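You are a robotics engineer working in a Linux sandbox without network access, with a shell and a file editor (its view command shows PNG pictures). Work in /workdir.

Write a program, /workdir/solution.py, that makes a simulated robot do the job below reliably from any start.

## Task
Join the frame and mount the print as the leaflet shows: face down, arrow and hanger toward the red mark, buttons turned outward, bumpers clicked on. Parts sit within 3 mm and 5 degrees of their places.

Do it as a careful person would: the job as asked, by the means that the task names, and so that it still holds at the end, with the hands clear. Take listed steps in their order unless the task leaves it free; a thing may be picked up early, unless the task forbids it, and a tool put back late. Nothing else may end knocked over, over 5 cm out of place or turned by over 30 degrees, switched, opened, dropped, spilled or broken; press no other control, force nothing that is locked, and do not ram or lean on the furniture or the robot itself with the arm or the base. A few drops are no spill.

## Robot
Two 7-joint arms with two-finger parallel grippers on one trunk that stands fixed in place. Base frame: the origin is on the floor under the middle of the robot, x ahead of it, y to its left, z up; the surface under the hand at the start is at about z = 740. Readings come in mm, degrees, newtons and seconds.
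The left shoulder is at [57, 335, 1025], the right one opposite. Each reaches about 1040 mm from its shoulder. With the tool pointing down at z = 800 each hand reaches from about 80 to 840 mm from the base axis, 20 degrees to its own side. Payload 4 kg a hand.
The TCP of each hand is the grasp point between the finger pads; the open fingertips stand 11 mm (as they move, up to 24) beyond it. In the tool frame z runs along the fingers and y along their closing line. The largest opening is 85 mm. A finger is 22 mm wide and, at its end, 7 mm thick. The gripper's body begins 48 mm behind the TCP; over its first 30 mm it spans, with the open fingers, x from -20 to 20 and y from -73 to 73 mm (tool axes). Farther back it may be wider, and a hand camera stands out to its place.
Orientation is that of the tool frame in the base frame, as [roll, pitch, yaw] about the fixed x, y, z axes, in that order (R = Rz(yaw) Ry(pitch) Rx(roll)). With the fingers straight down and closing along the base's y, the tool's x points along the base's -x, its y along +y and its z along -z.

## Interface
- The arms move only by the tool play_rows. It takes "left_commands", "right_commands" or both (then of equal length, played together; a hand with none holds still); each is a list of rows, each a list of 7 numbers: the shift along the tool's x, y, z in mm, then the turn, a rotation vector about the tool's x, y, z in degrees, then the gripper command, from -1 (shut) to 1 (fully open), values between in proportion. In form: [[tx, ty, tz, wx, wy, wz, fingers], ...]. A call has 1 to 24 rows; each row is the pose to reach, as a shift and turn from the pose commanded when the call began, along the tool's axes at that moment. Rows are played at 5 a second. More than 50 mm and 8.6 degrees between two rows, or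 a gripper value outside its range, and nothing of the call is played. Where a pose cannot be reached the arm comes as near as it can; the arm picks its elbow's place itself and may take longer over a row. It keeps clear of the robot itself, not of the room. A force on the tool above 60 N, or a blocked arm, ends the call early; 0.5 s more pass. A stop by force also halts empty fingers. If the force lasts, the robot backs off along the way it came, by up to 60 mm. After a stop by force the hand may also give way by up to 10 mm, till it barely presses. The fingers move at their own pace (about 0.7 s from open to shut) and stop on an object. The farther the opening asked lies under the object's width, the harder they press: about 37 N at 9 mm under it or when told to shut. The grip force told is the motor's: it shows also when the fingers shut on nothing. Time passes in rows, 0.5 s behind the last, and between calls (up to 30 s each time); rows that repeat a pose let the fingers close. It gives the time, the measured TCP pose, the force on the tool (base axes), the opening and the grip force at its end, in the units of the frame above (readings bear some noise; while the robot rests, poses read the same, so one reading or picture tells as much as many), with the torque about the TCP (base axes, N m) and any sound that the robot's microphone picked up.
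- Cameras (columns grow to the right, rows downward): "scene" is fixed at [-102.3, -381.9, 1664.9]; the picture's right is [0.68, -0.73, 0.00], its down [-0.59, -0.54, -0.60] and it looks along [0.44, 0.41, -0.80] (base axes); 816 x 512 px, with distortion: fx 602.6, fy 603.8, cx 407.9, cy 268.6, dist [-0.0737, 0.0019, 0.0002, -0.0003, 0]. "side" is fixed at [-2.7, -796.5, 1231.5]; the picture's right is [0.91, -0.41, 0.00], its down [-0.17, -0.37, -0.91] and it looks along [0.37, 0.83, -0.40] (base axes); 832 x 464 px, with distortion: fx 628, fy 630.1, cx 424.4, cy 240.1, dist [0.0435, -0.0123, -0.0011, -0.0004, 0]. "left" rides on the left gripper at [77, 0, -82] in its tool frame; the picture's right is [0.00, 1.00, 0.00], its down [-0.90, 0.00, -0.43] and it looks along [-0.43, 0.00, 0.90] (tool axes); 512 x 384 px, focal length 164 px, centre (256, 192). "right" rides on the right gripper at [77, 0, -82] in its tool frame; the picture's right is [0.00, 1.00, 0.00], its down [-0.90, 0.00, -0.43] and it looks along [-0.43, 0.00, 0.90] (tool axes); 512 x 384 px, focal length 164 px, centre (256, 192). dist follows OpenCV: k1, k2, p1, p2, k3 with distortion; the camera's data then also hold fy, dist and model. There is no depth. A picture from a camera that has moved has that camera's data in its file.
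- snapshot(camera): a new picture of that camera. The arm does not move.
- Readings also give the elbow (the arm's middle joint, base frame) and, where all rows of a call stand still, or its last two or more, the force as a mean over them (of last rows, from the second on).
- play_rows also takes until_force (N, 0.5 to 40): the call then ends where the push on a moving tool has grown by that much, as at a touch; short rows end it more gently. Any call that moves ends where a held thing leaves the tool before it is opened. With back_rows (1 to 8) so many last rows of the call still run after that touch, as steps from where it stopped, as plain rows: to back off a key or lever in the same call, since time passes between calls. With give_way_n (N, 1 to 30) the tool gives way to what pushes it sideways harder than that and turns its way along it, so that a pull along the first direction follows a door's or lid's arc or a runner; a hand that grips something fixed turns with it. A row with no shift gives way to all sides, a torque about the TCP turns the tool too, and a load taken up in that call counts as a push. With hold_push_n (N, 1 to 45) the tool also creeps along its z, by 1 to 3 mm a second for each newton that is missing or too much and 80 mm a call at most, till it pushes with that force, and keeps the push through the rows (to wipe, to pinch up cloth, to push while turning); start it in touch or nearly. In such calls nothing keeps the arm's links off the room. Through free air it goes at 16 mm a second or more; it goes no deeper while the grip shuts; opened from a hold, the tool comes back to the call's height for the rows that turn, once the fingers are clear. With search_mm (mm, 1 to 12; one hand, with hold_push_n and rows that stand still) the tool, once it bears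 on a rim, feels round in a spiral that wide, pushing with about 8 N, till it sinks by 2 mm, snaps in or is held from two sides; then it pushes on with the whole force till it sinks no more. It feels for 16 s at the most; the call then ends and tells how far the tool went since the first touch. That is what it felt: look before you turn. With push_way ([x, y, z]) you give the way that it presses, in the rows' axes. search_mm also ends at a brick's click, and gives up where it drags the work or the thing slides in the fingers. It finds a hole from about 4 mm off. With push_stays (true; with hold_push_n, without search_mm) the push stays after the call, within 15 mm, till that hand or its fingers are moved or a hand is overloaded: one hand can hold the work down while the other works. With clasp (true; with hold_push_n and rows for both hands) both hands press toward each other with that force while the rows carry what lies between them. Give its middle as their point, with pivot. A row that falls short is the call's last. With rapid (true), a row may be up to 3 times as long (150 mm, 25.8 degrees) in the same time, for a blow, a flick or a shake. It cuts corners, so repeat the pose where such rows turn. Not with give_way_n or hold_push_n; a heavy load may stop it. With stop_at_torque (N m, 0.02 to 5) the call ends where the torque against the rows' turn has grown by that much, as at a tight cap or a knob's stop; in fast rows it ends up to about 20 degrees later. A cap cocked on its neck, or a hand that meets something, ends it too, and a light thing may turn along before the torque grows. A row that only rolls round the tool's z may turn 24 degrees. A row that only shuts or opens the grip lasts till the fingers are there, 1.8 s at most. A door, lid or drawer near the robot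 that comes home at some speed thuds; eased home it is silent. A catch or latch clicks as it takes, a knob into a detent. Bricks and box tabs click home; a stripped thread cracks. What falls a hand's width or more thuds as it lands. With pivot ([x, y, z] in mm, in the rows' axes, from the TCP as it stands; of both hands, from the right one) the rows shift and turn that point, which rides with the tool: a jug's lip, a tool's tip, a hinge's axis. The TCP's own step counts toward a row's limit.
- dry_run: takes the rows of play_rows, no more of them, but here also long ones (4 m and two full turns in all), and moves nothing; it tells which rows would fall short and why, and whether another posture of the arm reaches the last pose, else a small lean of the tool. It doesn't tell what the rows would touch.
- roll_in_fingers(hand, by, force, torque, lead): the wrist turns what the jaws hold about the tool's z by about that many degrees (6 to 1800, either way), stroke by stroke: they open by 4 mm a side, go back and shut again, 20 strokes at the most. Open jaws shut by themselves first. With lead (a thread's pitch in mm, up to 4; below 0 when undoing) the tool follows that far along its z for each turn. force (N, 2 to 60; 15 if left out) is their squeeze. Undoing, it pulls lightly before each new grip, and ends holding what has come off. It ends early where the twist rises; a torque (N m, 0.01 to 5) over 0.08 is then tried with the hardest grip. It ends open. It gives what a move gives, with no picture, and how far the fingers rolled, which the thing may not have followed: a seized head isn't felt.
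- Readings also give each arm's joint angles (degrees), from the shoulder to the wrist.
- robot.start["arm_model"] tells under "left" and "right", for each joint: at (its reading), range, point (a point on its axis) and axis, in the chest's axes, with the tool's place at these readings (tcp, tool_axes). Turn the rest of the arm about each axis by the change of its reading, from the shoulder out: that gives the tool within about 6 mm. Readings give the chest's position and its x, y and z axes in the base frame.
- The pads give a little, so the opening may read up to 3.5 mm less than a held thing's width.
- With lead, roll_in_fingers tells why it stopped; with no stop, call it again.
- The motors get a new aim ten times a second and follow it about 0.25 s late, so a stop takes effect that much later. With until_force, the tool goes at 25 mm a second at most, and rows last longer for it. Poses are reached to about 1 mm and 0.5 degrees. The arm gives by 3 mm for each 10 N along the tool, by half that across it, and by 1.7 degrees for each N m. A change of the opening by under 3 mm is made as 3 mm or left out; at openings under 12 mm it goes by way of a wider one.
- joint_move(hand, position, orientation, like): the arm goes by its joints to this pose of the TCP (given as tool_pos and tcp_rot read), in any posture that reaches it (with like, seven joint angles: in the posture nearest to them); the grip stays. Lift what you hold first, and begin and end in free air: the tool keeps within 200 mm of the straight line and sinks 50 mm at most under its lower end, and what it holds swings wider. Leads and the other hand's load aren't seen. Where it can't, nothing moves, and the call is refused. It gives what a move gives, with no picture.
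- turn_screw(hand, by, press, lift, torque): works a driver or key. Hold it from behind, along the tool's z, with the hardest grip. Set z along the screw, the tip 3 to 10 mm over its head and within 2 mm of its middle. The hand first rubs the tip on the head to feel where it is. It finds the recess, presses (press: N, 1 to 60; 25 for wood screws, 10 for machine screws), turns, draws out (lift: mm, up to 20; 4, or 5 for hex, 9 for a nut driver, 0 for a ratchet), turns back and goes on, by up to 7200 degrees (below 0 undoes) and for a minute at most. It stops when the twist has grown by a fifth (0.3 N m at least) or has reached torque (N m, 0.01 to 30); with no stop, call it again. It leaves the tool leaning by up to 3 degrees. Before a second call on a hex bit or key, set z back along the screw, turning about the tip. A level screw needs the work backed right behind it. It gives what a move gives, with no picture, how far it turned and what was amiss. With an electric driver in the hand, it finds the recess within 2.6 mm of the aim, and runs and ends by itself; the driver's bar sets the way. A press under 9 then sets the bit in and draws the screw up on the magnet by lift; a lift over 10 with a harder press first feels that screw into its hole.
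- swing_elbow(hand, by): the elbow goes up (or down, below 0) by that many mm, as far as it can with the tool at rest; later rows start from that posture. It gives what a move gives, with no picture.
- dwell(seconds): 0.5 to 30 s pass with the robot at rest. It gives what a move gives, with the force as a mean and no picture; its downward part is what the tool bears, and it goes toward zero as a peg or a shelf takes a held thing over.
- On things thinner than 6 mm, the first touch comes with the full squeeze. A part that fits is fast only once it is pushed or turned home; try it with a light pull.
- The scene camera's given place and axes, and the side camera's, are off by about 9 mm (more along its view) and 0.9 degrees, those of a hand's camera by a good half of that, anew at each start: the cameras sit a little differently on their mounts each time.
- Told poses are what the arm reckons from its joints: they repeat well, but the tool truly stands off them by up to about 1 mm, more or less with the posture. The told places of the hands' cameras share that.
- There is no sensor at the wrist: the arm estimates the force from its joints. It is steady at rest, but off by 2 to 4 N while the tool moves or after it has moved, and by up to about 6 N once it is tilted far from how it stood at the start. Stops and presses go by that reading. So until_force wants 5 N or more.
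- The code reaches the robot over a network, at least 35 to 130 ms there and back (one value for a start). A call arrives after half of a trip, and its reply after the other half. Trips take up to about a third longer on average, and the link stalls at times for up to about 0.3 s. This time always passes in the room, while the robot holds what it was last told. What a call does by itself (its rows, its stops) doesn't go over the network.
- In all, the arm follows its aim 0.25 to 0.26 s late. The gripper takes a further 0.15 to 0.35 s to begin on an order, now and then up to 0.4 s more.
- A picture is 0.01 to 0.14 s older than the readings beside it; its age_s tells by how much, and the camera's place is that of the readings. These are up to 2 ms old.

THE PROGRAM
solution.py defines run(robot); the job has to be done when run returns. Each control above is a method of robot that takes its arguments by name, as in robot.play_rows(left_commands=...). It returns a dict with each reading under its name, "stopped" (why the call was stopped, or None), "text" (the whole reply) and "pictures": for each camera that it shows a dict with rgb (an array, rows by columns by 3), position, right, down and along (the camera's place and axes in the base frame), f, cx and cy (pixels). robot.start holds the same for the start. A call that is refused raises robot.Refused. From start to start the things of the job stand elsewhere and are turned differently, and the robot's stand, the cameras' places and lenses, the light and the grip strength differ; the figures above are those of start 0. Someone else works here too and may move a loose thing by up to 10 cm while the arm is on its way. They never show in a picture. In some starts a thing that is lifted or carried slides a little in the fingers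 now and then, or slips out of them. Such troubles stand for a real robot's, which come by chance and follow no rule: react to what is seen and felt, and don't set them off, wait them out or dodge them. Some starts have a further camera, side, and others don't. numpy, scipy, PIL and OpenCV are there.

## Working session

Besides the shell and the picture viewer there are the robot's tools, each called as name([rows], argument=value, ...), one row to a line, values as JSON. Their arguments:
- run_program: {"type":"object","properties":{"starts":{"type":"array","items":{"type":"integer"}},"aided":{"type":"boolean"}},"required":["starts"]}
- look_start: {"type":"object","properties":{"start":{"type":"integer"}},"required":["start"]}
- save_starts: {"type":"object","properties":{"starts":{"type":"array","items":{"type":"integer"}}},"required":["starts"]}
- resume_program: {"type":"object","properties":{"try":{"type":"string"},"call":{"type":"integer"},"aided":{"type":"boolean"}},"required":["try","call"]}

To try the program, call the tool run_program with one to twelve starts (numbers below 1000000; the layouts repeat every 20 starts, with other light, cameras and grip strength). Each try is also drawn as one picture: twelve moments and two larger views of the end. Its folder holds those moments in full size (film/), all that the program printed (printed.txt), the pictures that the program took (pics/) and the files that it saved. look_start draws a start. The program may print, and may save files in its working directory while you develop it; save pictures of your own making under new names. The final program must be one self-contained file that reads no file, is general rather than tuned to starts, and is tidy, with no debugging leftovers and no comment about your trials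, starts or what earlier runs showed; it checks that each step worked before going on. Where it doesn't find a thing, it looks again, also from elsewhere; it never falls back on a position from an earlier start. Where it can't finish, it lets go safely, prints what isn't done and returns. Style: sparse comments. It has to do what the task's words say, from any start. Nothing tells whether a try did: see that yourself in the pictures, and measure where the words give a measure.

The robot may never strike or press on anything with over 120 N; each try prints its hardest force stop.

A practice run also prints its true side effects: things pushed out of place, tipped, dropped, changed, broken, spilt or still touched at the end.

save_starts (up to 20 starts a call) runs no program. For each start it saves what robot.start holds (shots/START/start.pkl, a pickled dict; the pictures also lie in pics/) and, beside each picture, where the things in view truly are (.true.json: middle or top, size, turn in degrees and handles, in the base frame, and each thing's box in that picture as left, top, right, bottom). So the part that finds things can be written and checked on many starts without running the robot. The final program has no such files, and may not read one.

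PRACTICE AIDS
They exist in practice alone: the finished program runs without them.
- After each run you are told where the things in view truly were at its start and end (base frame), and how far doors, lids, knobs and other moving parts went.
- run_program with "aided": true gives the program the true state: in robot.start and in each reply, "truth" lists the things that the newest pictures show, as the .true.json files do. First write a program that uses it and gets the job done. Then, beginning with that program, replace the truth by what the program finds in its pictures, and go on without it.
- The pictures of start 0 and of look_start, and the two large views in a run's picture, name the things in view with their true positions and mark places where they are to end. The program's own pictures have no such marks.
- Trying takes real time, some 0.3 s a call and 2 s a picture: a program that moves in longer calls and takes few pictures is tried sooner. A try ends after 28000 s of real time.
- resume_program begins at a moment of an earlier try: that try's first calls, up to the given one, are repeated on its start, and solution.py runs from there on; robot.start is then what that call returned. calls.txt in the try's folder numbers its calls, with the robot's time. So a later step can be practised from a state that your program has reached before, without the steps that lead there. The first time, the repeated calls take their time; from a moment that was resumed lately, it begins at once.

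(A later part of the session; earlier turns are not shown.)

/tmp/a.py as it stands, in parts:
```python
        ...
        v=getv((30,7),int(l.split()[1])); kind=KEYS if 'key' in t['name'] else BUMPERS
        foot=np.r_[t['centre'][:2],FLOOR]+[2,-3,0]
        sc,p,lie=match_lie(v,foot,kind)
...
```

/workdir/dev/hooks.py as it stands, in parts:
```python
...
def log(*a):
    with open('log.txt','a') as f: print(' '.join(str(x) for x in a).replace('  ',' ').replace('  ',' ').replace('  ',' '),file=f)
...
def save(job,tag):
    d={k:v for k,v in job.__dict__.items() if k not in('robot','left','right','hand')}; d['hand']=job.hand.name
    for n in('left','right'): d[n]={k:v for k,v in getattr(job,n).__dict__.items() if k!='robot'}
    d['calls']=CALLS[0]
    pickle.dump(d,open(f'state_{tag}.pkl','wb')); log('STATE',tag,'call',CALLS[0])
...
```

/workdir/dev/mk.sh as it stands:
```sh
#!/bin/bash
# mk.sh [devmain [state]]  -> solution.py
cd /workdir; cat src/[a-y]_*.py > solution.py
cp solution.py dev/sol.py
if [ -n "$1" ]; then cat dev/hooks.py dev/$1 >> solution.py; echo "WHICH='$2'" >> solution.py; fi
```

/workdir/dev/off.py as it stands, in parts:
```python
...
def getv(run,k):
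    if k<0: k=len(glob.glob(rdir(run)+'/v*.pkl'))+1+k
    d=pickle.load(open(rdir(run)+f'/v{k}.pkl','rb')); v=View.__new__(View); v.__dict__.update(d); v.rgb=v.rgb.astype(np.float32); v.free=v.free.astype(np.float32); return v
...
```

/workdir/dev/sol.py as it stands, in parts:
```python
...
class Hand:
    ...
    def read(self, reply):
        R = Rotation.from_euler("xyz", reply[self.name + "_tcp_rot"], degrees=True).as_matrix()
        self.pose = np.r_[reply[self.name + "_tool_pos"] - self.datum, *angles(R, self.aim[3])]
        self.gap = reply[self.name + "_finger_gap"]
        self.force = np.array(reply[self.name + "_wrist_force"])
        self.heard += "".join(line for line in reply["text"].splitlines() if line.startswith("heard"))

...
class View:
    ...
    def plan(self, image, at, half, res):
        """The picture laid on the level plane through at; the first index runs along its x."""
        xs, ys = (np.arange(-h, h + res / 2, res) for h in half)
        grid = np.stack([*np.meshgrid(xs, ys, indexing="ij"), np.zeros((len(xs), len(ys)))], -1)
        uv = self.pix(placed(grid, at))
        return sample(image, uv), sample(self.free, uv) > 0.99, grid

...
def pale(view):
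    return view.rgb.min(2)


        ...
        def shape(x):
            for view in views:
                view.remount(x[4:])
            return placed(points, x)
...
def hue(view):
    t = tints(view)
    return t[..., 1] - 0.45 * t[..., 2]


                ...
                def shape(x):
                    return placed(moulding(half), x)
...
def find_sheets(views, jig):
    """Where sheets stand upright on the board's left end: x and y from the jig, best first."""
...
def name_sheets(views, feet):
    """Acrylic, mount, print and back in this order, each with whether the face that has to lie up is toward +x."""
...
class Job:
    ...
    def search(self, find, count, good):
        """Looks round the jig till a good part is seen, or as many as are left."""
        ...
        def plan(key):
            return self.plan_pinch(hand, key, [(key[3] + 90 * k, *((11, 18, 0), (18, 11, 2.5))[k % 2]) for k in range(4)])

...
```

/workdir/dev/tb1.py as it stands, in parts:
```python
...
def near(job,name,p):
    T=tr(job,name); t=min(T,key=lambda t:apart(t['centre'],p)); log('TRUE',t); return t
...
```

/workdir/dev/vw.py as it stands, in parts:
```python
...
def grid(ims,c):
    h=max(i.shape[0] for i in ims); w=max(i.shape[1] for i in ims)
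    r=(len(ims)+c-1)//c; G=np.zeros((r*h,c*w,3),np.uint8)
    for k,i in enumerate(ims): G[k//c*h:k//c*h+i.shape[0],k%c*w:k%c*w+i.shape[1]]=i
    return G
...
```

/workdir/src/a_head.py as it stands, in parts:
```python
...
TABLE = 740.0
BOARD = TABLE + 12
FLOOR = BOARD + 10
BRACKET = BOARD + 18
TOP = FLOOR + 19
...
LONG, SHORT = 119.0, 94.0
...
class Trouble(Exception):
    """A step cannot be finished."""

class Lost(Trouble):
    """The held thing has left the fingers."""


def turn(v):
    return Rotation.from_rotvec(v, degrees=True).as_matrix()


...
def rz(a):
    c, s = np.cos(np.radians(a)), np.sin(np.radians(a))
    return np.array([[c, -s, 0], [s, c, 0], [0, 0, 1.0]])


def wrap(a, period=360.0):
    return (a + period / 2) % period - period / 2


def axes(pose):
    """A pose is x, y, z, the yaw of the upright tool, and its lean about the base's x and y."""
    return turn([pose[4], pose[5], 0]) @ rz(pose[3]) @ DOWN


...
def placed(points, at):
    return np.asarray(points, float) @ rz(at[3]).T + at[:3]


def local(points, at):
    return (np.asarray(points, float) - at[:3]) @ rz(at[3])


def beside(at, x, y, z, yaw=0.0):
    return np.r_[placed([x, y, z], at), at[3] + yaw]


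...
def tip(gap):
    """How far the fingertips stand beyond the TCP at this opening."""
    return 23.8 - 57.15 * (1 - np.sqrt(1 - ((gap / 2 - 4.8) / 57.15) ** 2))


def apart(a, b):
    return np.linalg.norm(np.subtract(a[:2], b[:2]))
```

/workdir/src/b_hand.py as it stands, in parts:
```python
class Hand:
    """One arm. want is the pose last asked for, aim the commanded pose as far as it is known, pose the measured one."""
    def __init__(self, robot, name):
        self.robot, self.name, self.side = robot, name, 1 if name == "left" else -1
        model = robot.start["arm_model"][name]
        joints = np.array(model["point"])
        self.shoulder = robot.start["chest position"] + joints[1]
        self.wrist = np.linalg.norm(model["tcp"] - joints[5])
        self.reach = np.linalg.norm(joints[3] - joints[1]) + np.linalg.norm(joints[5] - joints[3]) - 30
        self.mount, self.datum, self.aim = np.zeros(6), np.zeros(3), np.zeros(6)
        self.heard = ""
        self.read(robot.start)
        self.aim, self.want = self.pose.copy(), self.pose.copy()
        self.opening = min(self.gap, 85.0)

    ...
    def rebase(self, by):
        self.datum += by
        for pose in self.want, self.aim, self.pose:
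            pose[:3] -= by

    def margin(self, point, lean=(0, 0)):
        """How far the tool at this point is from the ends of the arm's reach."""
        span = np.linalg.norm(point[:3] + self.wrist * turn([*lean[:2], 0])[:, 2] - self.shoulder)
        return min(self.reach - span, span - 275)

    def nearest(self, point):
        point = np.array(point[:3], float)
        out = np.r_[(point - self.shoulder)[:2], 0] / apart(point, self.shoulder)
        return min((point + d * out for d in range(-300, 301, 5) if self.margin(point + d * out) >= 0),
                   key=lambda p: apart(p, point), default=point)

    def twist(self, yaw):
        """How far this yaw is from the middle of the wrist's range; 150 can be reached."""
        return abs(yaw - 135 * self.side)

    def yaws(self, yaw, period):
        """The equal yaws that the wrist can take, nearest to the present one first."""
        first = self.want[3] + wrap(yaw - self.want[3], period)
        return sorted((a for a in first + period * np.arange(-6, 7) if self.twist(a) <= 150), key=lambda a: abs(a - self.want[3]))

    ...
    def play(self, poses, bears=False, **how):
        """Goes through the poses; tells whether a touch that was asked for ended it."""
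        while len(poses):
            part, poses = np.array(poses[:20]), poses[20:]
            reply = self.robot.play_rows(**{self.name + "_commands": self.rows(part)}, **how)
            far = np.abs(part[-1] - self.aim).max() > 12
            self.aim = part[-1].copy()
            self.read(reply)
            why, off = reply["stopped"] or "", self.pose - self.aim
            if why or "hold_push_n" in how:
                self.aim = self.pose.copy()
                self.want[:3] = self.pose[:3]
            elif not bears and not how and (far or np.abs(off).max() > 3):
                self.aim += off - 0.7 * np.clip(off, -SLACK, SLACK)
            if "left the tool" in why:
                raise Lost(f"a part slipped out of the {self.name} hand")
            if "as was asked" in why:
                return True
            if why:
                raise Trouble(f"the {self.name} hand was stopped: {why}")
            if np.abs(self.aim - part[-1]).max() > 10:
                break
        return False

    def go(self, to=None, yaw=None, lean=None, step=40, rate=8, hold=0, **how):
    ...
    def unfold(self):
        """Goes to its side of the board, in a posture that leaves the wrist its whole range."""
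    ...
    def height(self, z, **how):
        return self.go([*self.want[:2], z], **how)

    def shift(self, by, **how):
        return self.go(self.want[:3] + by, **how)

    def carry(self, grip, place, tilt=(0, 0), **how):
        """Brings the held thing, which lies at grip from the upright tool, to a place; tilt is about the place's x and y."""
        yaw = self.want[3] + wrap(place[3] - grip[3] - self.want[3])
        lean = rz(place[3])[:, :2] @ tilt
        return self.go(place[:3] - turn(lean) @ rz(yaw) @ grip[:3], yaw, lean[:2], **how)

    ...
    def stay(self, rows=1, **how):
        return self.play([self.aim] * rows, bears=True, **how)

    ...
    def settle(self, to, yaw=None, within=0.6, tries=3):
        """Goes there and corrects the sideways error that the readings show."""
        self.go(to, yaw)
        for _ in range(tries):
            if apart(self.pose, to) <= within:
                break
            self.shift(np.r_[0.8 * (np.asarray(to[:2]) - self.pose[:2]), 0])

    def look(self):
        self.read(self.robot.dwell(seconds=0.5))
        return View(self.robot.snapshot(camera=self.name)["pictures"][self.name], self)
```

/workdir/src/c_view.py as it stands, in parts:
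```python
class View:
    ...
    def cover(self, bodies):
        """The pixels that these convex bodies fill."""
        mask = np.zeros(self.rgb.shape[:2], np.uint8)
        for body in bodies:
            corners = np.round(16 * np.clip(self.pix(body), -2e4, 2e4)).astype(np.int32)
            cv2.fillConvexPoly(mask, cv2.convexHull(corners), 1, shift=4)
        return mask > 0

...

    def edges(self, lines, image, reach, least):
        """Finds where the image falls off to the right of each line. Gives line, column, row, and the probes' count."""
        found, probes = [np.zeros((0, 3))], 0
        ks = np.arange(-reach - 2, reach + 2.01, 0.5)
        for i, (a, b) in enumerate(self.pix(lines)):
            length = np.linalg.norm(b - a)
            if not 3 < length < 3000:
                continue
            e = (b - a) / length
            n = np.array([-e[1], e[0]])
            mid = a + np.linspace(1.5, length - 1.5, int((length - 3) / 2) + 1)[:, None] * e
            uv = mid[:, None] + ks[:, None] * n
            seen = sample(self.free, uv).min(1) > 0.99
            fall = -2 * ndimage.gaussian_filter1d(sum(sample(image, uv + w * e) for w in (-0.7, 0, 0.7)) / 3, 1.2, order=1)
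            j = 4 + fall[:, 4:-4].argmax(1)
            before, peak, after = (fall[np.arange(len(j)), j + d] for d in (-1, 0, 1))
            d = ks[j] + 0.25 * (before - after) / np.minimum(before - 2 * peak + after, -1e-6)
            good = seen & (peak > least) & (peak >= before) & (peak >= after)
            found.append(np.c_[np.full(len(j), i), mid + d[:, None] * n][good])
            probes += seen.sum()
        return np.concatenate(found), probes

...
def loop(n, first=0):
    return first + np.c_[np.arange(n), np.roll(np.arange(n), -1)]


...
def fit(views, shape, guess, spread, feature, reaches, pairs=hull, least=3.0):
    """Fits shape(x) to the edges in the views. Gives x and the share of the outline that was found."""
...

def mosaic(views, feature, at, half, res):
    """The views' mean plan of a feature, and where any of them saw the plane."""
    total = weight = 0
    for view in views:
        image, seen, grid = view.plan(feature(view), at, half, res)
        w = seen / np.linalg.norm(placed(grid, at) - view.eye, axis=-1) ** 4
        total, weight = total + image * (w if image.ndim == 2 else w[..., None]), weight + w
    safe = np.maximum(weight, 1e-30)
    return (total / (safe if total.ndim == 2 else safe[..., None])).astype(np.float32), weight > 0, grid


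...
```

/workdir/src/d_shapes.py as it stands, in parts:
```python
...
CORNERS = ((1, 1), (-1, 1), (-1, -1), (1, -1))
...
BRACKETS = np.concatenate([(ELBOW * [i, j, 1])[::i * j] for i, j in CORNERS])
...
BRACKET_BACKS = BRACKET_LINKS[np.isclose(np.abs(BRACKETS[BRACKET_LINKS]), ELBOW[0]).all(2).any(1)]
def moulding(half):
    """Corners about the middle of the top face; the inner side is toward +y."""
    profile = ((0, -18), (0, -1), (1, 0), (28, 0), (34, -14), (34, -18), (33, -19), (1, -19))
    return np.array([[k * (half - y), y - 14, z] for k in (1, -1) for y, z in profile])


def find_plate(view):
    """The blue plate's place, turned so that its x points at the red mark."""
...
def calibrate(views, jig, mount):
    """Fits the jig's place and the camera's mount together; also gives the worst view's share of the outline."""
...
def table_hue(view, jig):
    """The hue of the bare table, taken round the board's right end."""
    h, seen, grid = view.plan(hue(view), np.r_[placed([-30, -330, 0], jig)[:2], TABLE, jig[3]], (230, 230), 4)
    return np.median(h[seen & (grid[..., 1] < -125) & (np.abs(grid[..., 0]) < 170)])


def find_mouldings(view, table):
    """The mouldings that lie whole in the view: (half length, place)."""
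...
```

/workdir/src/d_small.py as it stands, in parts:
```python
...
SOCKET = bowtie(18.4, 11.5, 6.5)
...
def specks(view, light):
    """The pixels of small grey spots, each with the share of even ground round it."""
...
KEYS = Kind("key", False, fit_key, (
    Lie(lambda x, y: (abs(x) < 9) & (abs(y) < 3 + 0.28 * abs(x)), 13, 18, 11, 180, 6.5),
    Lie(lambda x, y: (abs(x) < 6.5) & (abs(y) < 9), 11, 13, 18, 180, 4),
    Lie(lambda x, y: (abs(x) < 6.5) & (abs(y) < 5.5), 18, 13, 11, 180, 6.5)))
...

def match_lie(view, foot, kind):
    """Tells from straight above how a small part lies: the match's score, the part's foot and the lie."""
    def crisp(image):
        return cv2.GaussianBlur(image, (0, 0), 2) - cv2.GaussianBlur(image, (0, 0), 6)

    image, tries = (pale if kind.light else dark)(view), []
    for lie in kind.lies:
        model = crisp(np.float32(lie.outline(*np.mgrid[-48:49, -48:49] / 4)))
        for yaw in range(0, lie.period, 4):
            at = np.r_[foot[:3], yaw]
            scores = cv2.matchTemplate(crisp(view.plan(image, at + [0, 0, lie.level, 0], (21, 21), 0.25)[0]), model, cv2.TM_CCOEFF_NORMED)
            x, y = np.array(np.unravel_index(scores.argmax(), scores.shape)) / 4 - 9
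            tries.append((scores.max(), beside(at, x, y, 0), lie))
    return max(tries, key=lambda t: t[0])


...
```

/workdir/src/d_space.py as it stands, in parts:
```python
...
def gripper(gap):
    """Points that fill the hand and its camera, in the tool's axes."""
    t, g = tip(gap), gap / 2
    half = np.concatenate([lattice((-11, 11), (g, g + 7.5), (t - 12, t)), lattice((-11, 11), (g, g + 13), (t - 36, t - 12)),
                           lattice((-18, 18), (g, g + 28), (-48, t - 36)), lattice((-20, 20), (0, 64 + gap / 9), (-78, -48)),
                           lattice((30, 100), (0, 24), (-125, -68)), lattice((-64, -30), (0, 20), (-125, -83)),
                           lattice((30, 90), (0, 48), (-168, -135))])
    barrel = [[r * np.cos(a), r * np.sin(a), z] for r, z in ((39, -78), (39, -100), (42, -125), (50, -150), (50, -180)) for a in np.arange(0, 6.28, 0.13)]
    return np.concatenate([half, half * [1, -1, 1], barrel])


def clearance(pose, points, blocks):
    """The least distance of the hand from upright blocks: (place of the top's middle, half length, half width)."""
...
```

```bash
cd /workdir; python - <<'E'
p='src/d_small.py'; s=open(p).read()
s=s.replace("    image, tries = (pale if kind.light else dark)(view), []\n","    image, tries = pale(view) if kind.light else likeness(view, foot + [0, 0, 11]), []\n")
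s=s.replace("def match_lie(",'''def likeness(view, point):
    """How near each pixel's colour is to that at a point; shade counts less than hue."""
    off = view.rgb - np.median(view.plan(view.rgb, np.r_[point, 0], (2, 2), 0.5)[0], (0, 1))
    return 20 / (20 + np.linalg.norm(off - 0.7 * off.mean(2, keepdims=True), axis=2))


def match_lie(''')
open(p,'w').write(s)
E
cd dev; ./mk.sh; sed -i 's/+\[2,-3,0\]/+[1,-1.5,0]/' /tmp/a.py; python /tmp/a.py | cut -c1-70 | head -9; cat > /tmp/b.py <<'E'
import sys,re; sys.path.insert(0,'/workdir/dev')
from off import *
ims=[]
for s in (0,1,2,3,7,8,10,13,16):
    L=open(f'/workdir/runs/023_start{s}/log.txt').read().split('STATE keys')[0].split('\n'); out=[]
    for i,l in enumerate(L):
        if l.startswith('pinch'):
            p=np.array(re.search(r'seen \[(.*?)\]',l).group(1).split(),float); v=getv((23,s),int(L[i-1].split()[1])); p[2]-=6.5
            alt=[match_lie(v,p[:3],KEYS._replace(lies=(q,)))[0] for q in KEYS.lies]; out.append(np.array(alt))
            ims.append(np.uint8(np.dstack([255*v.plan(likeness(v,p[:3]+[0,0,11]),p+[0,0,13,0],(16,16),.25)[0]]*3)))
    print(s,*out[:5])
vw.save('b',vw.grid(ims[:42],14))
E
python /tmp/b.py; cd ../view; python -c "
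import cv2,numpy as np
a=cv2.imread('a.png');b=cv2.imread('b.png');w=max(a.shape[1],b.shape[1])
cv2.imwrite('a.png',np.vstack([np.pad(x,((0,0),(0,w-x.shape[1]),(0,0))) for x in(a,b)]))"
```

```text
butterfly key [465.0, 30.0, 767.0] -91.0 90
   1 [465.  29. 762.   0.] [0.46 0.87 0.69] [(array([467.,  31.]), np.
   1 [465.  29. 762.   0.] [0.46 0.78 0.67] [(array([466.,  30.]), np.
butterfly key [465.0, 29.0, 768.0] -90.0 180
   0 [464.47  28.45 762.    92.  ] [0.9  0.52 0.39] [(array([467.,  30
   0 [464.72  28.21 762.    92.  ] [0.87 0.51 0.37] [(array([465.,  29
butterfly key [463.0, 29.0, 771.0] -158.0 90
   2 [462.5  28.5 762.    0. ] [0.39 0.59 0.87] [(array([464.,  30.]),
   2 [462.5   28.75 762.     0.  ] [0.43 0.58 0.83] [(array([463.,  30
0 [0.72 0.46 0.48] [0.72 0.4  0.43] [0.6  0.46 0.33] [0.66 0.4  0.44]
1 [0.75 0.46 0.44] [0.7  0.56 0.49] [0.69 0.47 0.42] [0.71 0.38 0.32] [0.71 0.41 0.32]
2 [0.79 0.57 0.49] [0.77 0.57 0.5 ] [0.66 0.51 0.37] [0.73 0.47 0.48] [0.74 0.44 0.33]
3 [0.69 0.47 0.32] [0.78 0.45 0.47] [0.61 0.51 0.54] [0.76 0.46 0.35] [0.67 0.4  0.33]
7 [0.71 0.58 0.46] [0.74 0.51 0.46] [0.74 0.56 0.44] [0.68 0.6  0.48]
8 [0.57 0.54 0.49] [0.77 0.41 0.42] [0.62 0.58 0.43] [0.73 0.5  0.37] [0.71 0.43 0.33]
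10 [0.62 0.53 0.46] [0.62 0.48 0.32] [0.77 0.58 0.42] [0.7  0.43 0.32] [0.74 0.44 0.36]
13 [0.77 0.54 0.49] [0.82 0.5  0.4 ] [0.79 0.54 0.47] [0.75 0.58 0.55] [0.78 0.45 0.34]
16 [0.78 0.48 0.45] [0.82 0.47 0.42] [0.73 0.54 0.47] [0.72 0.47 0.46] [0.72 0.43 0.3 ]
```

View /workdir/view/a.png

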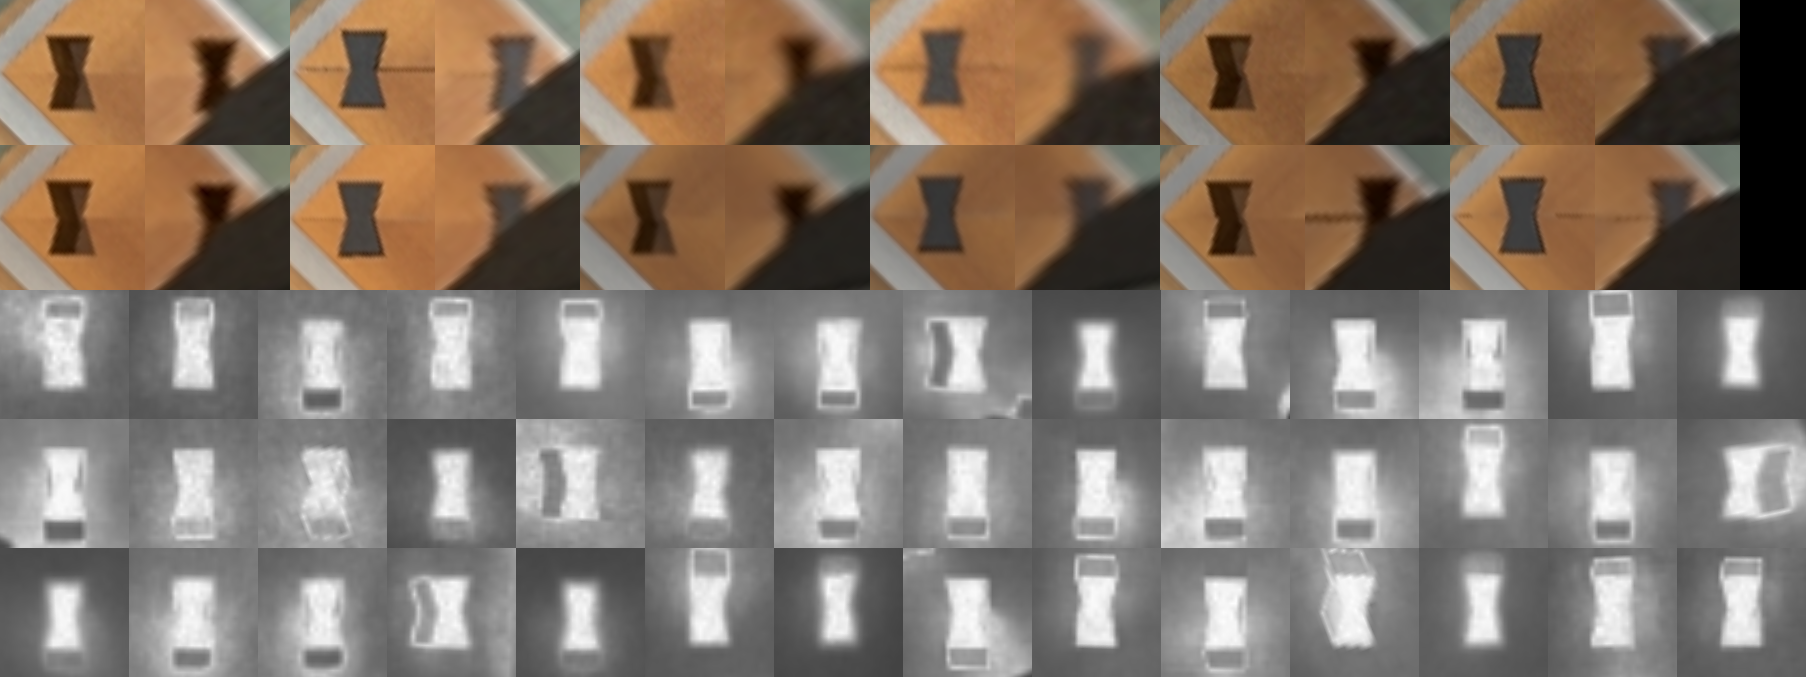

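```bash
cd /workdir; cp -r src /tmp/src_before; python - <<'E'
p='src/a_head.py'; s=open(p).read()
s=s.replace('''class Lost(Trouble):
    """The held thing has left the fingers."""
''','''class Upset(Trouble):
    """A move was stopped, or the held thing has left the fingers."""
''')
open(p,'w').write(s)

p='src/b_hand.py'; s=open(p).read()
s=s.replace('''            if "left the tool" in why:
                raise Lost(f"a part slipped out of the {self.name} hand")
            if "as was asked" in why:
                return True
            if why:
                raise Trouble(f"the {self.name} hand was stopped: {why}")
''','''            self.lost = "left the tool" in why
            if "as was asked" in why and not self.lost:
                return True
            if why:
                self.want = self.pose.copy()
                raise Upset(f"the {self.name} hand was stopped: {why}")
''').replace('''        self.heard = ""
''','''        self.heard, self.lost = "", False
''').replace('''    def look(self):''','''    def let_go(self):
        """Sets down whatever it may hold where it is, and rises."""
        if self.opening == 0 and self.gap > 0.5 and not self.lost:
            self.height(TABLE + 25, step=4, until_force=8)
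        self.grip(min(max(self.gap + 14, 26), 85))
        self.height(max(self.want[2] + 30, 850))

    def look(self):''')
open(p,'w').write(s)

p='src/c_view.py'; s=open(p).read()
s=s[:s.index("def mosaic(")]
open(p,'w').write(s.rstrip()+"\n\n")

p='src/d_shapes.py'; s=open(p).read()
s+='''

def find_stray(views, table, half, near, laid):
    """The rough place of a moulding that has fallen near a point, maybe across the laid ones; or None."""
    x, y = np.abs(np.mgrid[-70:71, -18:19] * 2.0)
    body, ring = (x < half - 17) & (y < 14), (x < half + 14) & (y < 32) & ((x > half) | (y > 21))
    model = np.float32(body / body.sum() - 0.7 * ring / ring.sum())
    marks = [np.float32(np.where(hue(v) > table + 0.045, 1.0 - 0.8 * v.cover(laid), -0.5)) for v in views]
    tries = []
    for z in BOARD + 14, FLOOR + 14, TOP + 4, TOP + 14:
        for yaw in range(0, 180, 3):
            at = np.r_[near[:2], z, yaw]
            plans, seen, grids = zip(*[v.plan(mark, at, (250, 146), 2) for v, mark in zip(views, marks)])
            scores = cv2.matchTemplate(np.float32(np.sum(np.multiply(plans, seen), 0) / np.maximum(np.sum(seen, 0), 1)), model, cv2.TM_CCORR)
            i, j = np.unravel_index(scores.argmax(), scores.shape)
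            tries.append((scores.max(), beside(at, *grids[0][i + 70, j + 18])))
    score, place = max(tries, key=lambda t: t[0])
    log('stray', score, place)
    return place if score > 0.7 else None

'''
open(p,'w').write(s)

p='src/d_space.py'; s=open(p).read()
s=s.replace("for r, z in ((39, -78), (39, -100), (42, -125), (50, -150), (50, -180)) for a in np.arange(0, 6.28, 0.13)]","for a in np.arange(0, 6.28, 0.13)\n              for r, z in ((39, -78), (39, -100), (42, -125), (50, -150), (50, -180), (55, -220), (60, -260), (60, -300))]")
open(p,'w').write(s)
E
cat > src/e_job.py <<'E'

class Job:
    def __init__(self, robot):
        self.left, self.right = Hand(robot, "left"), Hand(robot, "right")
        self.hand = self.right
        self.jig = None
        self.stack = FLOOR
        self.laid, self.racks, self.sheets = [], [], []
        self.last = None

    def at(self, x, y, z, yaw=0.0):
        """A place given from the jig's middle, x toward the red mark; z is the base's."""
        return np.r_[placed([x, y, 0], self.jig)[:2], z, self.jig[3] + yaw]

    def ground(self, point):
        """The height of the top under a point."""
        x, y, _ = local(point[:3], self.jig)
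        for (a, b), level in ((66, 91), self.stack), ((SHORT, LONG), TOP), ((108, 133), FLOOR):
            if abs(x) < a and abs(y) < b:
                return level
        return BOARD if abs(x + 30) < 172 and abs(y) < 440 else TABLE

    def blocks(self):
        """What the hand has to keep clear of; the leaflet stands beyond the board."""
        out = [(self.at(0, 0, FLOOR), 108, 133), (self.at(280, 0, 1000), 100, 450)]
        out += [(beside(self.at(*spot), 0, 3, 0), half, 17) for half, spot in self.laid]
        for i, j in CORNERS:
            out += [(self.at(82 * i, 125 * j, BRACKET), 24, 6), (self.at(100 * i, 107 * j, BRACKET), 6, 24)]
        out += [(self.at(x, y + 79 * k, BRACKET + 1), 9, 11) for x, y in self.racks for k in (1, -1)]
        return out + [(self.at(x, y, BOARD + 130), 6, 90) for x, y, _ in self.sheets]

    def room(self, pose, opening):
        return clearance(pose, gripper(round(opening)), self.blocks())

    def park(self, hand):
        if hand.want[2] < 940:
            hand.go(hand.nearest([*hand.want[:2], 940]), lean=(0, 0))
        hand.go([420, 430 * hand.side, 1070], 90 * hand.side, (0, 0))

    def use(self, hand):
        if hand is not self.hand:
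            self.park(self.hand)
            self.hand = hand
        return hand

    def reaching(self, place):
        """The hand to use at a place: the present one if it will do."""
        return max((self.left, self.right), key=lambda h: min(h.margin(place), 40) + 1e-3 * (h is self.hand))

    def travel(self, pose):
        """Goes over to a pose, as low as the way is clear."""
        hand = self.hand
        for z in 828, 860, 905, 940:
            a, b = (np.r_[hand.nearest([*p[:2], max(p[2], z)], p[4:]), p[3:]] for p in (hand.want, pose))
            if all(self.room(a + t * (b - a), max(hand.gap, hand.opening)) > 8 for t in np.linspace(0.05, 1, 12)):
                break
        for p in a, b, pose:
            if np.abs(p - hand.want).max() > 0.5:
                hand.go(p, p[3], p[4:])

    def visit(self, x, y, z, yaw):
        """Looks from a place over the board, or from as near to it as the arm comes."""
        hand, spot = self.hand, self.at(x, y, z, yaw)
        hand.opening = 85
        self.travel(np.r_[hand.nearest(spot), min(spot[3] + 360 * np.arange(-1, 2), key=hand.twist), 0, 0])
        return hand.look()

    def look_down(self, point):
        """Looks with the camera straight over a point; gives None if the hand cannot get there."""
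        hand = self.hand
        for z in 823, 850, 880, 925:
            for yaw in hand.yaws(self.jig[3], 45):
                pose = np.r_[beside(np.r_[point[:2], z, yaw], 77, 0, 0), 0, 0]
                if hand.margin(pose) > 10 and self.room(pose, hand.opening) > 8:
                    self.travel(pose)
                    return hand.look()
        return None

    def feel(self, spot, level, force=6):
        """Sets the shut fingertips down at a spot; gives the height of the touch over the level."""
        hand = self.hand
        over = level + tip(0) + 24
        hand.height(max(hand.want[2], over))
        hand.go([*spot[:2], over], lean=(0, 0))
        hand.grip(0)
        hand.height(over - 31, step=3, until_force=force)
        log('felt', hand.pose[2] - level - tip(0))
        return hand.pose[2] - level - tip(0)

    def press(self, force, more=0):
        """Presses where the fingertips stand; more is a further way in mm."""
        hand = self.hand
        hand.stay(8, hold_push_n=force)
        if more:
            hand.play([hand.aim - [0, 0, more, 0, 0, 0]] * 3, bears=True)
        log('pressed', hand.pose[2] - tip(0), hand.force)
        hand.height(hand.pose[2] + 45)

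    def survey(self):
        """Finds the jig; with each hand, feels the height of its floor and calibrates the camera on it."""
        self.left.unfold()
        self.right.unfold()
        for x, y in (440, 0), (440, 130), (440, -130), (560, 0), (340, 0):
            self.right.go(self.right.nearest([x, y, 1030 if x > 500 else 1000]), 0, (0, 0))
            self.jig = find_plate(self.right.look())
            if self.jig is not None:
                break
        else:
            raise Trouble("the jig was not found")
        for hand in self.right, self.left:
            self.use(hand)
            s = hand.side
            hand.go(self.at(0, 0, 940), self.jig[3] + 90 * s)
            rise = self.feel(self.jig, FLOOR)
            if not -6 < rise < 15:
                raise Trouble("the jig's floor was not felt")
            hand.rebase([0, 0, rise])
            hand.height(860)
            for d in 0, 15, -15:
                views = [self.visit(x + d, y, z, yaw) for x, y, z, yaw in ((0, 20 * s, 860, 90 * s), (-20, 0, 860, 180), (20, 0, 860, 0),
                                                                          (30, -120 * s, 930, 0), (30, 120 * s, 930, 0))]
                jig, mount, share = calibrate(views, self.jig, hand.mount)
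                if share > 0.6:
                    break
            else:
                raise Trouble(f"the {hand.name} camera could not be calibrated on the jig")
            hand.mount, hand.table = mount, table_hue(views[4 if s < 0 else 3], jig)
            if hand is self.right:
                self.jig = jig
            hand.rebase([*(jig - self.jig)[:2], 0])
            log(hand.name, jig, hand.mount, share, hand.datum, hand.table)
        self.survey_racks()

    def survey_racks(self):
        self.use(self.left)
        for d in 0, 15, -15:
            views = [self.visit(x + d + 77, 295, 930, 0) for x in (-200, -120, -35, 50)]
            found = find_sheets(views, self.jig)
            log('sheets', np.ravel(found))
            if min(score for _, _, score in found) > 0.33:
                self.racks = [(x, y) for x, y, _ in found]
                self.sheets = [(*local(foot[:3], self.jig)[:2], turned) for foot, turned in name_sheets(views, [self.at(*r, BOARD) for r in self.racks])]
                log('named', np.ravel(self.sheets))
                return
        raise Trouble("the four sheets were not found in their racks")

    def sight_jig(self):
        """The board is loose, so the jig is looked up again."""
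        for spot in (0, 20 * self.hand.side, 880, 90 * self.hand.side), (-20, 0, 900, 180), (20, 0, 900, 0):
            view = self.visit(*spot)
            jig, share = fit([view], lambda x: placed(BRACKETS, x), self.jig, [8, 8, 0, 1.5], pale, (10, 5, 2), BRACKET_BACKS)
            log('jig', jig - self.jig, share)
            if share > 0.5:
                self.jig = jig
                return view
        raise Trouble("the jig was not found again")

    def loose_mouldings(self, view, half):
        return [p for h, p in find_mouldings(view, self.hand.table)
                if h == half and (np.abs(local(p[:3], self.jig)[:2]) > (108, 133)).any()]

    def take_moulding(self, half, goal):
        """Lifts a moulding; gives its place from the tool, and the tool's yaw at the goal."""
        hand = self.hand
        for spot in (-30, -300, 960, 90 * hand.side), (-30, -380, 900, 90 * hand.side), (60, -300, 940, 180), (-60, -280, 940, 0), (0, -180, 960, 270):
            found = self.loose_mouldings(self.visit(*spot), half)
            place = max(found, key=lambda p: min(hand.margin(p + [0, 0, 60, 0]), 40) - abs(wrap(p[3] - goal[3])) / 20, default=None)
            for _ in range(4):
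                if place is None or hand.margin(place + [0, 0, 60, 0]) < -15:
                    break
                swing = wrap(goal[3] - place[3])
                plans = [(place[3] + 180 * k, place[3] + 180 * k + s) for k in range(-4, 5) for s in (swing, swing - 360, swing + 360)]
                start, end = min(plans, key=lambda p: max(map(hand.twist, p)) + 0.1 * abs(p[0] - p[1]))
                hand.go([*place[:2], 835], start)
                before, place = place, min(self.loose_mouldings(hand.look(), half), key=lambda p: apart(p, place), default=None)
                if place is None or apart(place, before) > 8 or abs(wrap(place[3] - before[3])) > 5:
                    continue
                start += wrap(place[3] - start, 180)
                end += wrap(place[3] - before[3])
                hand.opening = 42
                hand.settle([*place[:2], BOARD + 19 + tip(42) + 6], start)
                if not hand.height(BOARD + 7.5 + tip(28), step=4, until_force=8) and 23 < hand.grip(0) < 30:
                    self.origin = place
                    grip = np.r_[local(place[:3], hand.pose), wrap(place[3] - hand.pose[3])]
                    hand.height(830)
                    return grip, end
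                hand.grip(42)
                hand.height(835)
                hand.opening = 85
        raise Trouble("a moulding was not found")

    def held_moulding(self, half, grip):
        """Shows the moulding against the jig's floor; gives where it is in the hand, or None if it hangs amiss."""
        hand = self.hand
        yaw = hand.yaws(self.jig[3] + 90, 180)[0]
        hand.go(placed([30, 0, 0], np.r_[self.jig[:2], 830, yaw]), yaw, (0, 0))
        view = hand.look()

        def shape(x):
            return placed(placed(moulding(half) @ turn([0, x[4], 0]).T, x), view.pose)
        tries = [fit([view], shape, [x, *grip[1:], 0], [8, 0.7, 1.5, 0.5, 2], lambda v: -blue(v), (7, 3, 2)) for x in range(-72, 73, 12)]
        seen, share = max(tries, key=lambda t: t[1])
        log('held', grip, seen, share)
        return np.r_[seen[:2], grip[2], seen[3]] if share > 0.8 and abs(seen[0]) < 25 and abs(seen[4]) < 4 else None

    def return_moulding(self):
        """Lays the held moulding back where the last one was taken."""
        hand = self.hand
        hand.height(845)
        hand.go([*self.origin[:2], 845], hand.yaws(self.origin[3], 180)[0], (0, 0))
        hand.let_go()

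    def clear_stray(self, half, near):
        """Finds a moulding that fell or did not sit; unless it lies free on the board, it is laid back there."""
        hand = self.hand
        x, y, _ = local(near[:3], self.jig)
        views = [self.visit(min(x, 60), y, 930, yaw) for yaw in (90, 270)]
        place = find_stray(views, hand.table, half, near, [placed(moulding(h), self.at(*spot)) for h, spot in self.laid])
        if place is None or any(apart(p, place) < 20 and abs(local(p[:3], self.jig)[1]) > 133 + half for p in self.loose_mouldings(views[0], half)):
            return
        yaw = min(hand.yaws(place[3], 180), key=hand.twist)
        poses = [np.r_[beside(place, x, 0, tip(28) - 5)[:3], yaw, 0, 0] for x in (0, 20, -20, 40, -40)]
        pose = max(poses, key=lambda p: min(self.room(p, 50), 3))
        hand.go([*pose[:2], 860], yaw)
        top = place[2] + 8 + self.feel(pose, place[2] + 8)
        hand.shift([0, 0, 12])
        hand.grip(52)
        hand.height(top - 11 + tip(28), step=4, until_force=8)
        if 20 < hand.grip(0) < 36:
            return self.return_moulding()
        hand.grip(52)
        hand.height(860)

    def seat_long(self, grip, goal):
        """One tip goes in first and finds its bracket, so that the other clears its own."""
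        hand = self.hand
        hand.carry(grip, beside(goal, -2.5, 3, 24), (0, 2.5))
        hand.carry(grip, beside(goal, -2.5, 3, 7.7), (0, 2.5), step=4, until_force=8)
        for x, y, z, pitch in (3, 3, 7.7, 2.5), (2.5, 3, 2.5, 0), (2, 3, -3, 0), (0, -4, -1, 0):
            hand.carry(grip, beside(goal, x, y, z), (0, pitch), step=2, rate=1, bears=True)
        hand.grip(42)

    def seat_short(self, grip, goal):
        """Goes in over the brackets; pushed into the mitres, it lines up and sinks."""
        hand = self.hand
        hand.carry(grip, beside(goal, 0, -5, 26))
        hand.carry(grip, beside(goal, 0, -5, 11), step=4, until_force=8)
        hand.carry(grip, beside(goal, 0, 3, 11), step=3, bears=True)
        hand.carry(grip, beside(goal, 0, 3, -2), step=3, until_force=10)
        hand.grip(42)

    def nudge_short(self, goal):
        hand = self.hand
        hand.height(TOP + tip(0) + 25)
        hand.grip(42)
        grip = np.array([0, 0, 11.5 - tip(28), 180 * np.round((goal[3] - hand.want[3]) / 180)])
        hand.carry(grip, beside(goal, 0, -2, 30))
        for y, z in (-2, 3), (11.5, 3), (0, 1), (11.5, 1), (0, 1), (0, 30):
            hand.carry(grip, beside(goal, 0, y, z), step=6, until_force=20)

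    def lay_moulding(self, half, goal):
        hand = self.use(self.right if self.right.margin(goal) > 0 else self.left)
        stray = None
        for _ in range(6):
            try:
                if stray is not None:
                    self.clear_stray(half, stray)
                grip, yaw = self.take_moulding(half, goal)
                grip, stray = self.held_moulding(half, grip), None
                if grip is None:
                    self.return_moulding()
                    continue
                hand.go(self.at(0, 0, 830), yaw)
                (self.seat_long if half == LONG else self.seat_short)(grip, goal)
                rise = self.feel(goal, TOP, 9)
                if rise > 1.5 and half == SHORT:
                    self.nudge_short(goal)
                    rise = self.feel(goal, TOP, 9)
                hand.height(835)
                if abs(rise) < 1.5:
                    return
                stray = goal
            except Upset:
                stray = hand.pose.copy()
                hand.let_go()
        raise Trouble("a moulding did not go into the jig")

    def lay_frame(self):
        for half, spot in (LONG, (80, 0, TOP, 90)), (LONG, (-80, 0, TOP, -90)), (SHORT, (0, 105, TOP, 180)), (SHORT, (0, -105, TOP, 0)):
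            self.lay_moulding(half, self.at(*spot))
            self.laid.append((half, spot))
E
cat > src/f_keys.py <<'E'

    def small_parts(self, view, kind):
        """The feet of what may be loose parts of this kind, each with a score."""
        out = []
        for uv, even in specks(view, kind.light):
            for level in TOP, self.stack, FLOOR, BOARD, TABLE:
                foot = view.ground(uv, level + (10 if kind.light else 7))
                foot[2] = level
                if self.ground(foot) == level:
                    x, y, _ = local(foot, self.jig)
                    if even > 0.4 and -290 < x < 160 and all(apart(foot, p) > 9 for p in self.passed):
                        out.append((even, foot))
                    break
        return out

    def examine(self, spot, kind):
        """Looks straight down on a spot; gives the foot and the lie of the part there, or None."""
        self.use(self.reaching(np.r_[spot[:2], 830])).opening = 30
        view = self.look_down(spot)
        feet = [foot for _, foot in self.small_parts(view, kind) if apart(foot, spot) < 18] if view else []
        score, foot, lie = max((match_lie(view, foot, kind) for foot in feet), key=lambda t: t[0], default=(0, None, None))
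        log('examined', spot, score, foot, lie and kind.lies.index(lie))
        return (foot, lie) if score > 0.55 else None

    def find_part(self, kind, hand):
        """Looks where the last part was left, and then round the jig; the parts in this hand's reach come first."""
        spots = [(-20, -70, 905, 0), (-20, 70, 905, 0), (0, 0, 905, 90 * hand.side), (0, 70, 905, 270), (0, -90, 905, 90), (-90, 0, 905, 0),
                 (60, 0, 905, 180), (0, -250, 905, 90), (-60, 280, 960, 0), (20, 280, 960, 180), (-60, -280, 905, 0)]
        last, self.last = self.last, None
        if last is not None:
            found = self.examine(last, kind)
            if found:
                return found
            x, y, _ = local(last[:3], self.jig)
            spots.insert(0, (min(x, 20), y, 930, 90 * hand.side))
        for least in 0.85, 0.4:
            tried = []
            for spot in spots:
                self.use(hand if hand.margin(self.at(*spot)) > -60 else self.reaching(self.at(*spot)))
                parts = self.small_parts(self.visit(*spot), kind)
                log('specks', [np.r_[f, e] for e, f in parts])
                for even, foot in sorted(parts, key=lambda p: -p[0] - (hand.margin(p[1] + [0, 0, 50]) > 20)):
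                    if even > least and all(apart(foot, p) > 8 for p in tried):
                        tried.append(foot)
                        found = self.examine(foot, kind)
                        if found:
                            return found
        raise Trouble(f"a {kind.name} was not found")

    def plan_pinch(self, hand, foot, tips, sides, pitches):
        """The cost, pose and opening for fingertips over a foot; sides are (yaw, width, length, cost). Skew and lean find room."""
        plans = [(cost + abs(skew) / 24 + abs(pitch - pitches[0]) / 20 + 2 * bool(skew or pitch - pitches[0]) + hand.twist(yaw) / 200,
                  yaw + skew, pitch, width, width + 8 + length * abs(np.sin(np.radians(skew))))
                 for side, width, length, cost in sides for yaw in hand.yaws(side, 360)
                 for skew in ((0, 12, -12, 24, -24) if length else (0,)) for pitch in pitches if hand.twist(yaw + skew) <= 150]
        best = np.inf, None, None
        for cost, yaw, pitch, width, opening in sorted(plans):
            pose = np.r_[0, 0, 0, yaw, rz(yaw)[:2, 1] * pitch]
            pose[:3] = foot[:3] + [0, 0, max(tips, 0.9 + 11 * abs(np.sin(np.radians(pitch))))] - tip(width) * axes(pose)[:, 2]
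            if cost < best[0] and hand.margin(pose, pose[4:]) > 0:
                room = self.room(pose, opening)
                best = min(best, (cost + 4 * max(3 - room, 0) + 0.5 * max(6 - room, 0), pose, opening), key=lambda t: t[0])
        return best

    def pinch(self, foot, pose, opening, refit):
        """Lifts a small part, after a last look if it stands upright; gives the place of its foot from the tool, or None."""
        hand = self.hand
        hand.opening = opening
        self.travel(pose + [0, 0, 55, 0, 0, 0])
        self.last = foot
        if refit:
            seen, share = refit(hand.look(), foot)
            log('pinch', pose, opening, 'seen', seen, seen - foot, share)
            if share < 0.4 or apart(seen, foot) > 5:
                return None
            foot, pose = seen, pose + np.r_[seen - foot, 0, 0]
        hand.settle(pose[:3] + [0, 0, 20], pose[3])
        held = not hand.height(pose[2], step=4, until_force=7) and 9 < hand.grip(0) < 21
        grip = np.r_[local(foot[:3], hand.pose), 0] * [1, 0, 1, 0]
        log('grip', grip, hand.gap)
        if not held:
            hand.grip(opening)
        hand.height(max(pose[2] + 25, 828))
        return grip if held else None

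    def put_down(self, pitch=None):
        """Stands the held part inside the frame, with the tool at its present lean or at a new one."""
        hand, spot = self.hand, self.at(-15, 0, self.stack)
        if pitch is None:
            pitch = hand.want[4:] @ rz(hand.want[3])[:2, 1]
        sides = [(a, hand.gap, 0, abs(wrap(a - hand.want[3])) / 180 - hand.margin(spot + [0, 0, 20, 0], rz(a)[:2, 1] * pitch) / 100)
                 for a in self.jig[3] + np.arange(0, 360, 45)]
        _, pose, _ = self.plan_pinch(hand, spot, 0, sides, [pitch])
        self.travel(pose + [0, 0, 18, 0, 0, 0])
        hand.height(pose[2] - 3, step=2, until_force=6)
        hand.grip(hand.gap + 10)
        hand.height(828)
        self.last = spot

    def fetch(self, kind, hand):
        """Lifts a part upright and square with this hand. One that cannot be taken so is first set right inside the frame."""
        for _ in range(12):
            foot, lie = self.find_part(kind, hand)
            upright, plans = lie is kind.lies[0], []
            along = [(foot[3] + a, lie.width, lie.length, 0) for a in range(0, 360, min(lie.period, 180))]
            across = [(foot[3] + a, lie.length, lie.width, 2.5) for a in (90, 270) if lie.length]
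            for h in self.left, self.right:
                cost, *plan = self.plan_pinch(h, foot, lie.tips, along + across, (0, 12, -12, 22, -22))
                plans.append((cost + 5 * (h is not hand) + 10 * (not upright), h, *plan, None))
                if not upright:
                    cost, *plan = self.plan_pinch(h, foot, lie.tips, [(foot[3] + a, lie.width, 0, 0) for a in range(0, 360, lie.period)], [-25])
                    plans.append((cost + 2 * (h is not hand), h, *plan, 50))
            cost, taker, pose, opening, tumble = min(plans, key=lambda p: p[0])
            log('plan', cost, taker.name, pose, opening, tumble)
            if pose is None:
                self.passed.append(foot)
                continue
            self.use(taker)
            grip = self.pinch(foot, pose, opening, kind.refit if upright else None)
            if grip is None:
                continue
            square = not pose[4:].any() and abs(wrap(pose[3] - foot[3], lie.period)) < 1 and hand.gap < lie.width + 1.5
            if upright and taker is hand and square:
                return grip
            self.put_down(tumble)
        raise Trouble(f"a {kind.name} could not be picked up")

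    def drop_try(self):
        self.last = self.hand.pose[:3] + tip(0) * axes(self.hand.pose)[:, 2]
        self.hand.let_go()

    def insert_key(self, grip, socket):
        """Dips one corner in, slides it into the socket's corner and stands the key up; tells whether it sank."""
        hand = self.hand
        socket[3] = hand.yaws(socket[3], 180)[0]
        self.travel(np.r_[beside(socket, 10 - grip[0], 0, 24 - grip[2]), 0, 0])
        seen, share = fit([hand.look()], lambda x: placed(SOCKET, x), socket, [2, 2, 0, 0], lambda v: -v.rgb[..., 0], (4, 2, 2), loop(6))
        log('socket', seen - socket, share)
        if share < 0.5:
            return False
        socket[:2] = seen[:2]
        way = max(np.array(CORNERS) * [0.6, 0.8], key=lambda w: hand.margin(socket + [0, 0, 30, 0], rz(socket[3])[:, :2] @ [-12 * w[1], 12 * w[0]]))

        def put(along, z, tilt, **how):
            hand.carry(grip, beside(socket, *(along * way), z), (-tilt * way[1], tilt * way[0]), **how)
        put(-2.8, 6, 12)
        put(-2.8, -2.3, 12, step=2, bears=True)
        put(2.8, -2.3, 12, step=1.5, bears=True)
        put(2.2, -3.5, 0, rate=2, bears=True)
        put(0.3, -7.5, 0, step=2, bears=True)
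        log('sunk', hand.pose[2] + grip[2] - TOP, hand.force)
        return hand.pose[2] + grip[2] < TOP - 4

    def key_home(self, socket):
        """Presses down a key that stands in the socket; tells whether one is in it and flush."""
        hand = self.use(self.reaching(socket + [0, 0, 50, 0]))
        hand.opening = 30
        red, _, blue = np.median(self.look_down(socket).plan_colours(socket), 0)
        log('socket colour', blue / red)
        if blue < 0.62 * red:
            return False
        self.travel(np.r_[socket[:2], 828, hand.yaws(socket[3], 180)[0], 0, 0])
        rise = self.feel(socket, TOP)
        for force, more in (40, 0), (45, 0), (45, 2):
            if rise > 10.5:
                break
            self.press(force, more)
            rise = self.feel(socket, TOP)
            if rise < 1:
                break
        hand.height(828)
        return rise < 2

    def set_key(self, socket):
        hand = self.reaching(socket + [0, 0, 50, 0])
        for _ in range(6):
            try:
                if not self.insert_key(self.fetch(KEYS, hand), socket):
                    hand.height(828)
                    self.put_down()
                    continue
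                hand.grip(hand.gap + 10)
                self.last = socket
            except Upset:
                self.drop_try()
            if apart(self.last, socket) < 25 and self.key_home(socket):
                self.passed.append(socket)
                self.last = None
                return
        raise Trouble("a key did not go into its socket")

    def join_frame(self):
        self.use(self.right)
        self.sight_jig()
        self.passed = []
        for socket in sorted((self.at(81.1 * i, 106.1 * j, TOP, -45 * i * j) for i, j in CORNERS), key=self.right.margin):
            self.set_key(socket)
E
python - <<'E'
p='/workdir/src/f_keys.py'; s=open(p).read()
s=s.replace('''        red, _, blue = np.median(self.look_down(socket).plan_colours(socket), 0)
        log('socket colour', blue / red)
        if blue < 0.62 * red:
''','''        r, _, b = self.look_down(socket).colour(socket)
        log('socket colour', b / r)
        if b < 0.62 * r:
''')
open(p,'w').write(s)
p='/workdir/src/c_view.py'; s=open(p).read()
s=s.replace('''    def edges(self''','''    def colour(self, point):
        return np.median(self.plan(self.rgb, np.r_[point[:3], 0], (2, 2), 0.5)[0], (0, 1))

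    def edges(self''')
open(p,'w').write(s)
p='/workdir/src/d_small.py'; s=open(p).read()
s=s.replace("np.median(view.plan(view.rgb, np.r_[point, 0], (2, 2), 0.5)[0], (0, 1))","view.colour(point)")
open(p,'w').write(s)
p='/workdir/src/b_hand.py'; s=open(p).read()
s=s.replace("def nearest(self, point):","def nearest(self, point, lean=(0, 0)):").replace("if self.margin(point + d * out) >= 0)","if self.margin(point + d * out, lean) >= 0)")
open(p,'w').write(s)
p='/workdir/src/e_job.py'; s=open(p).read()
s=s.replace("        self.last = None\n","        self.passed, self.last, self.origin = [], None, None\n")
open(p,'w').write(s)
E
```

```text
(no output)
```

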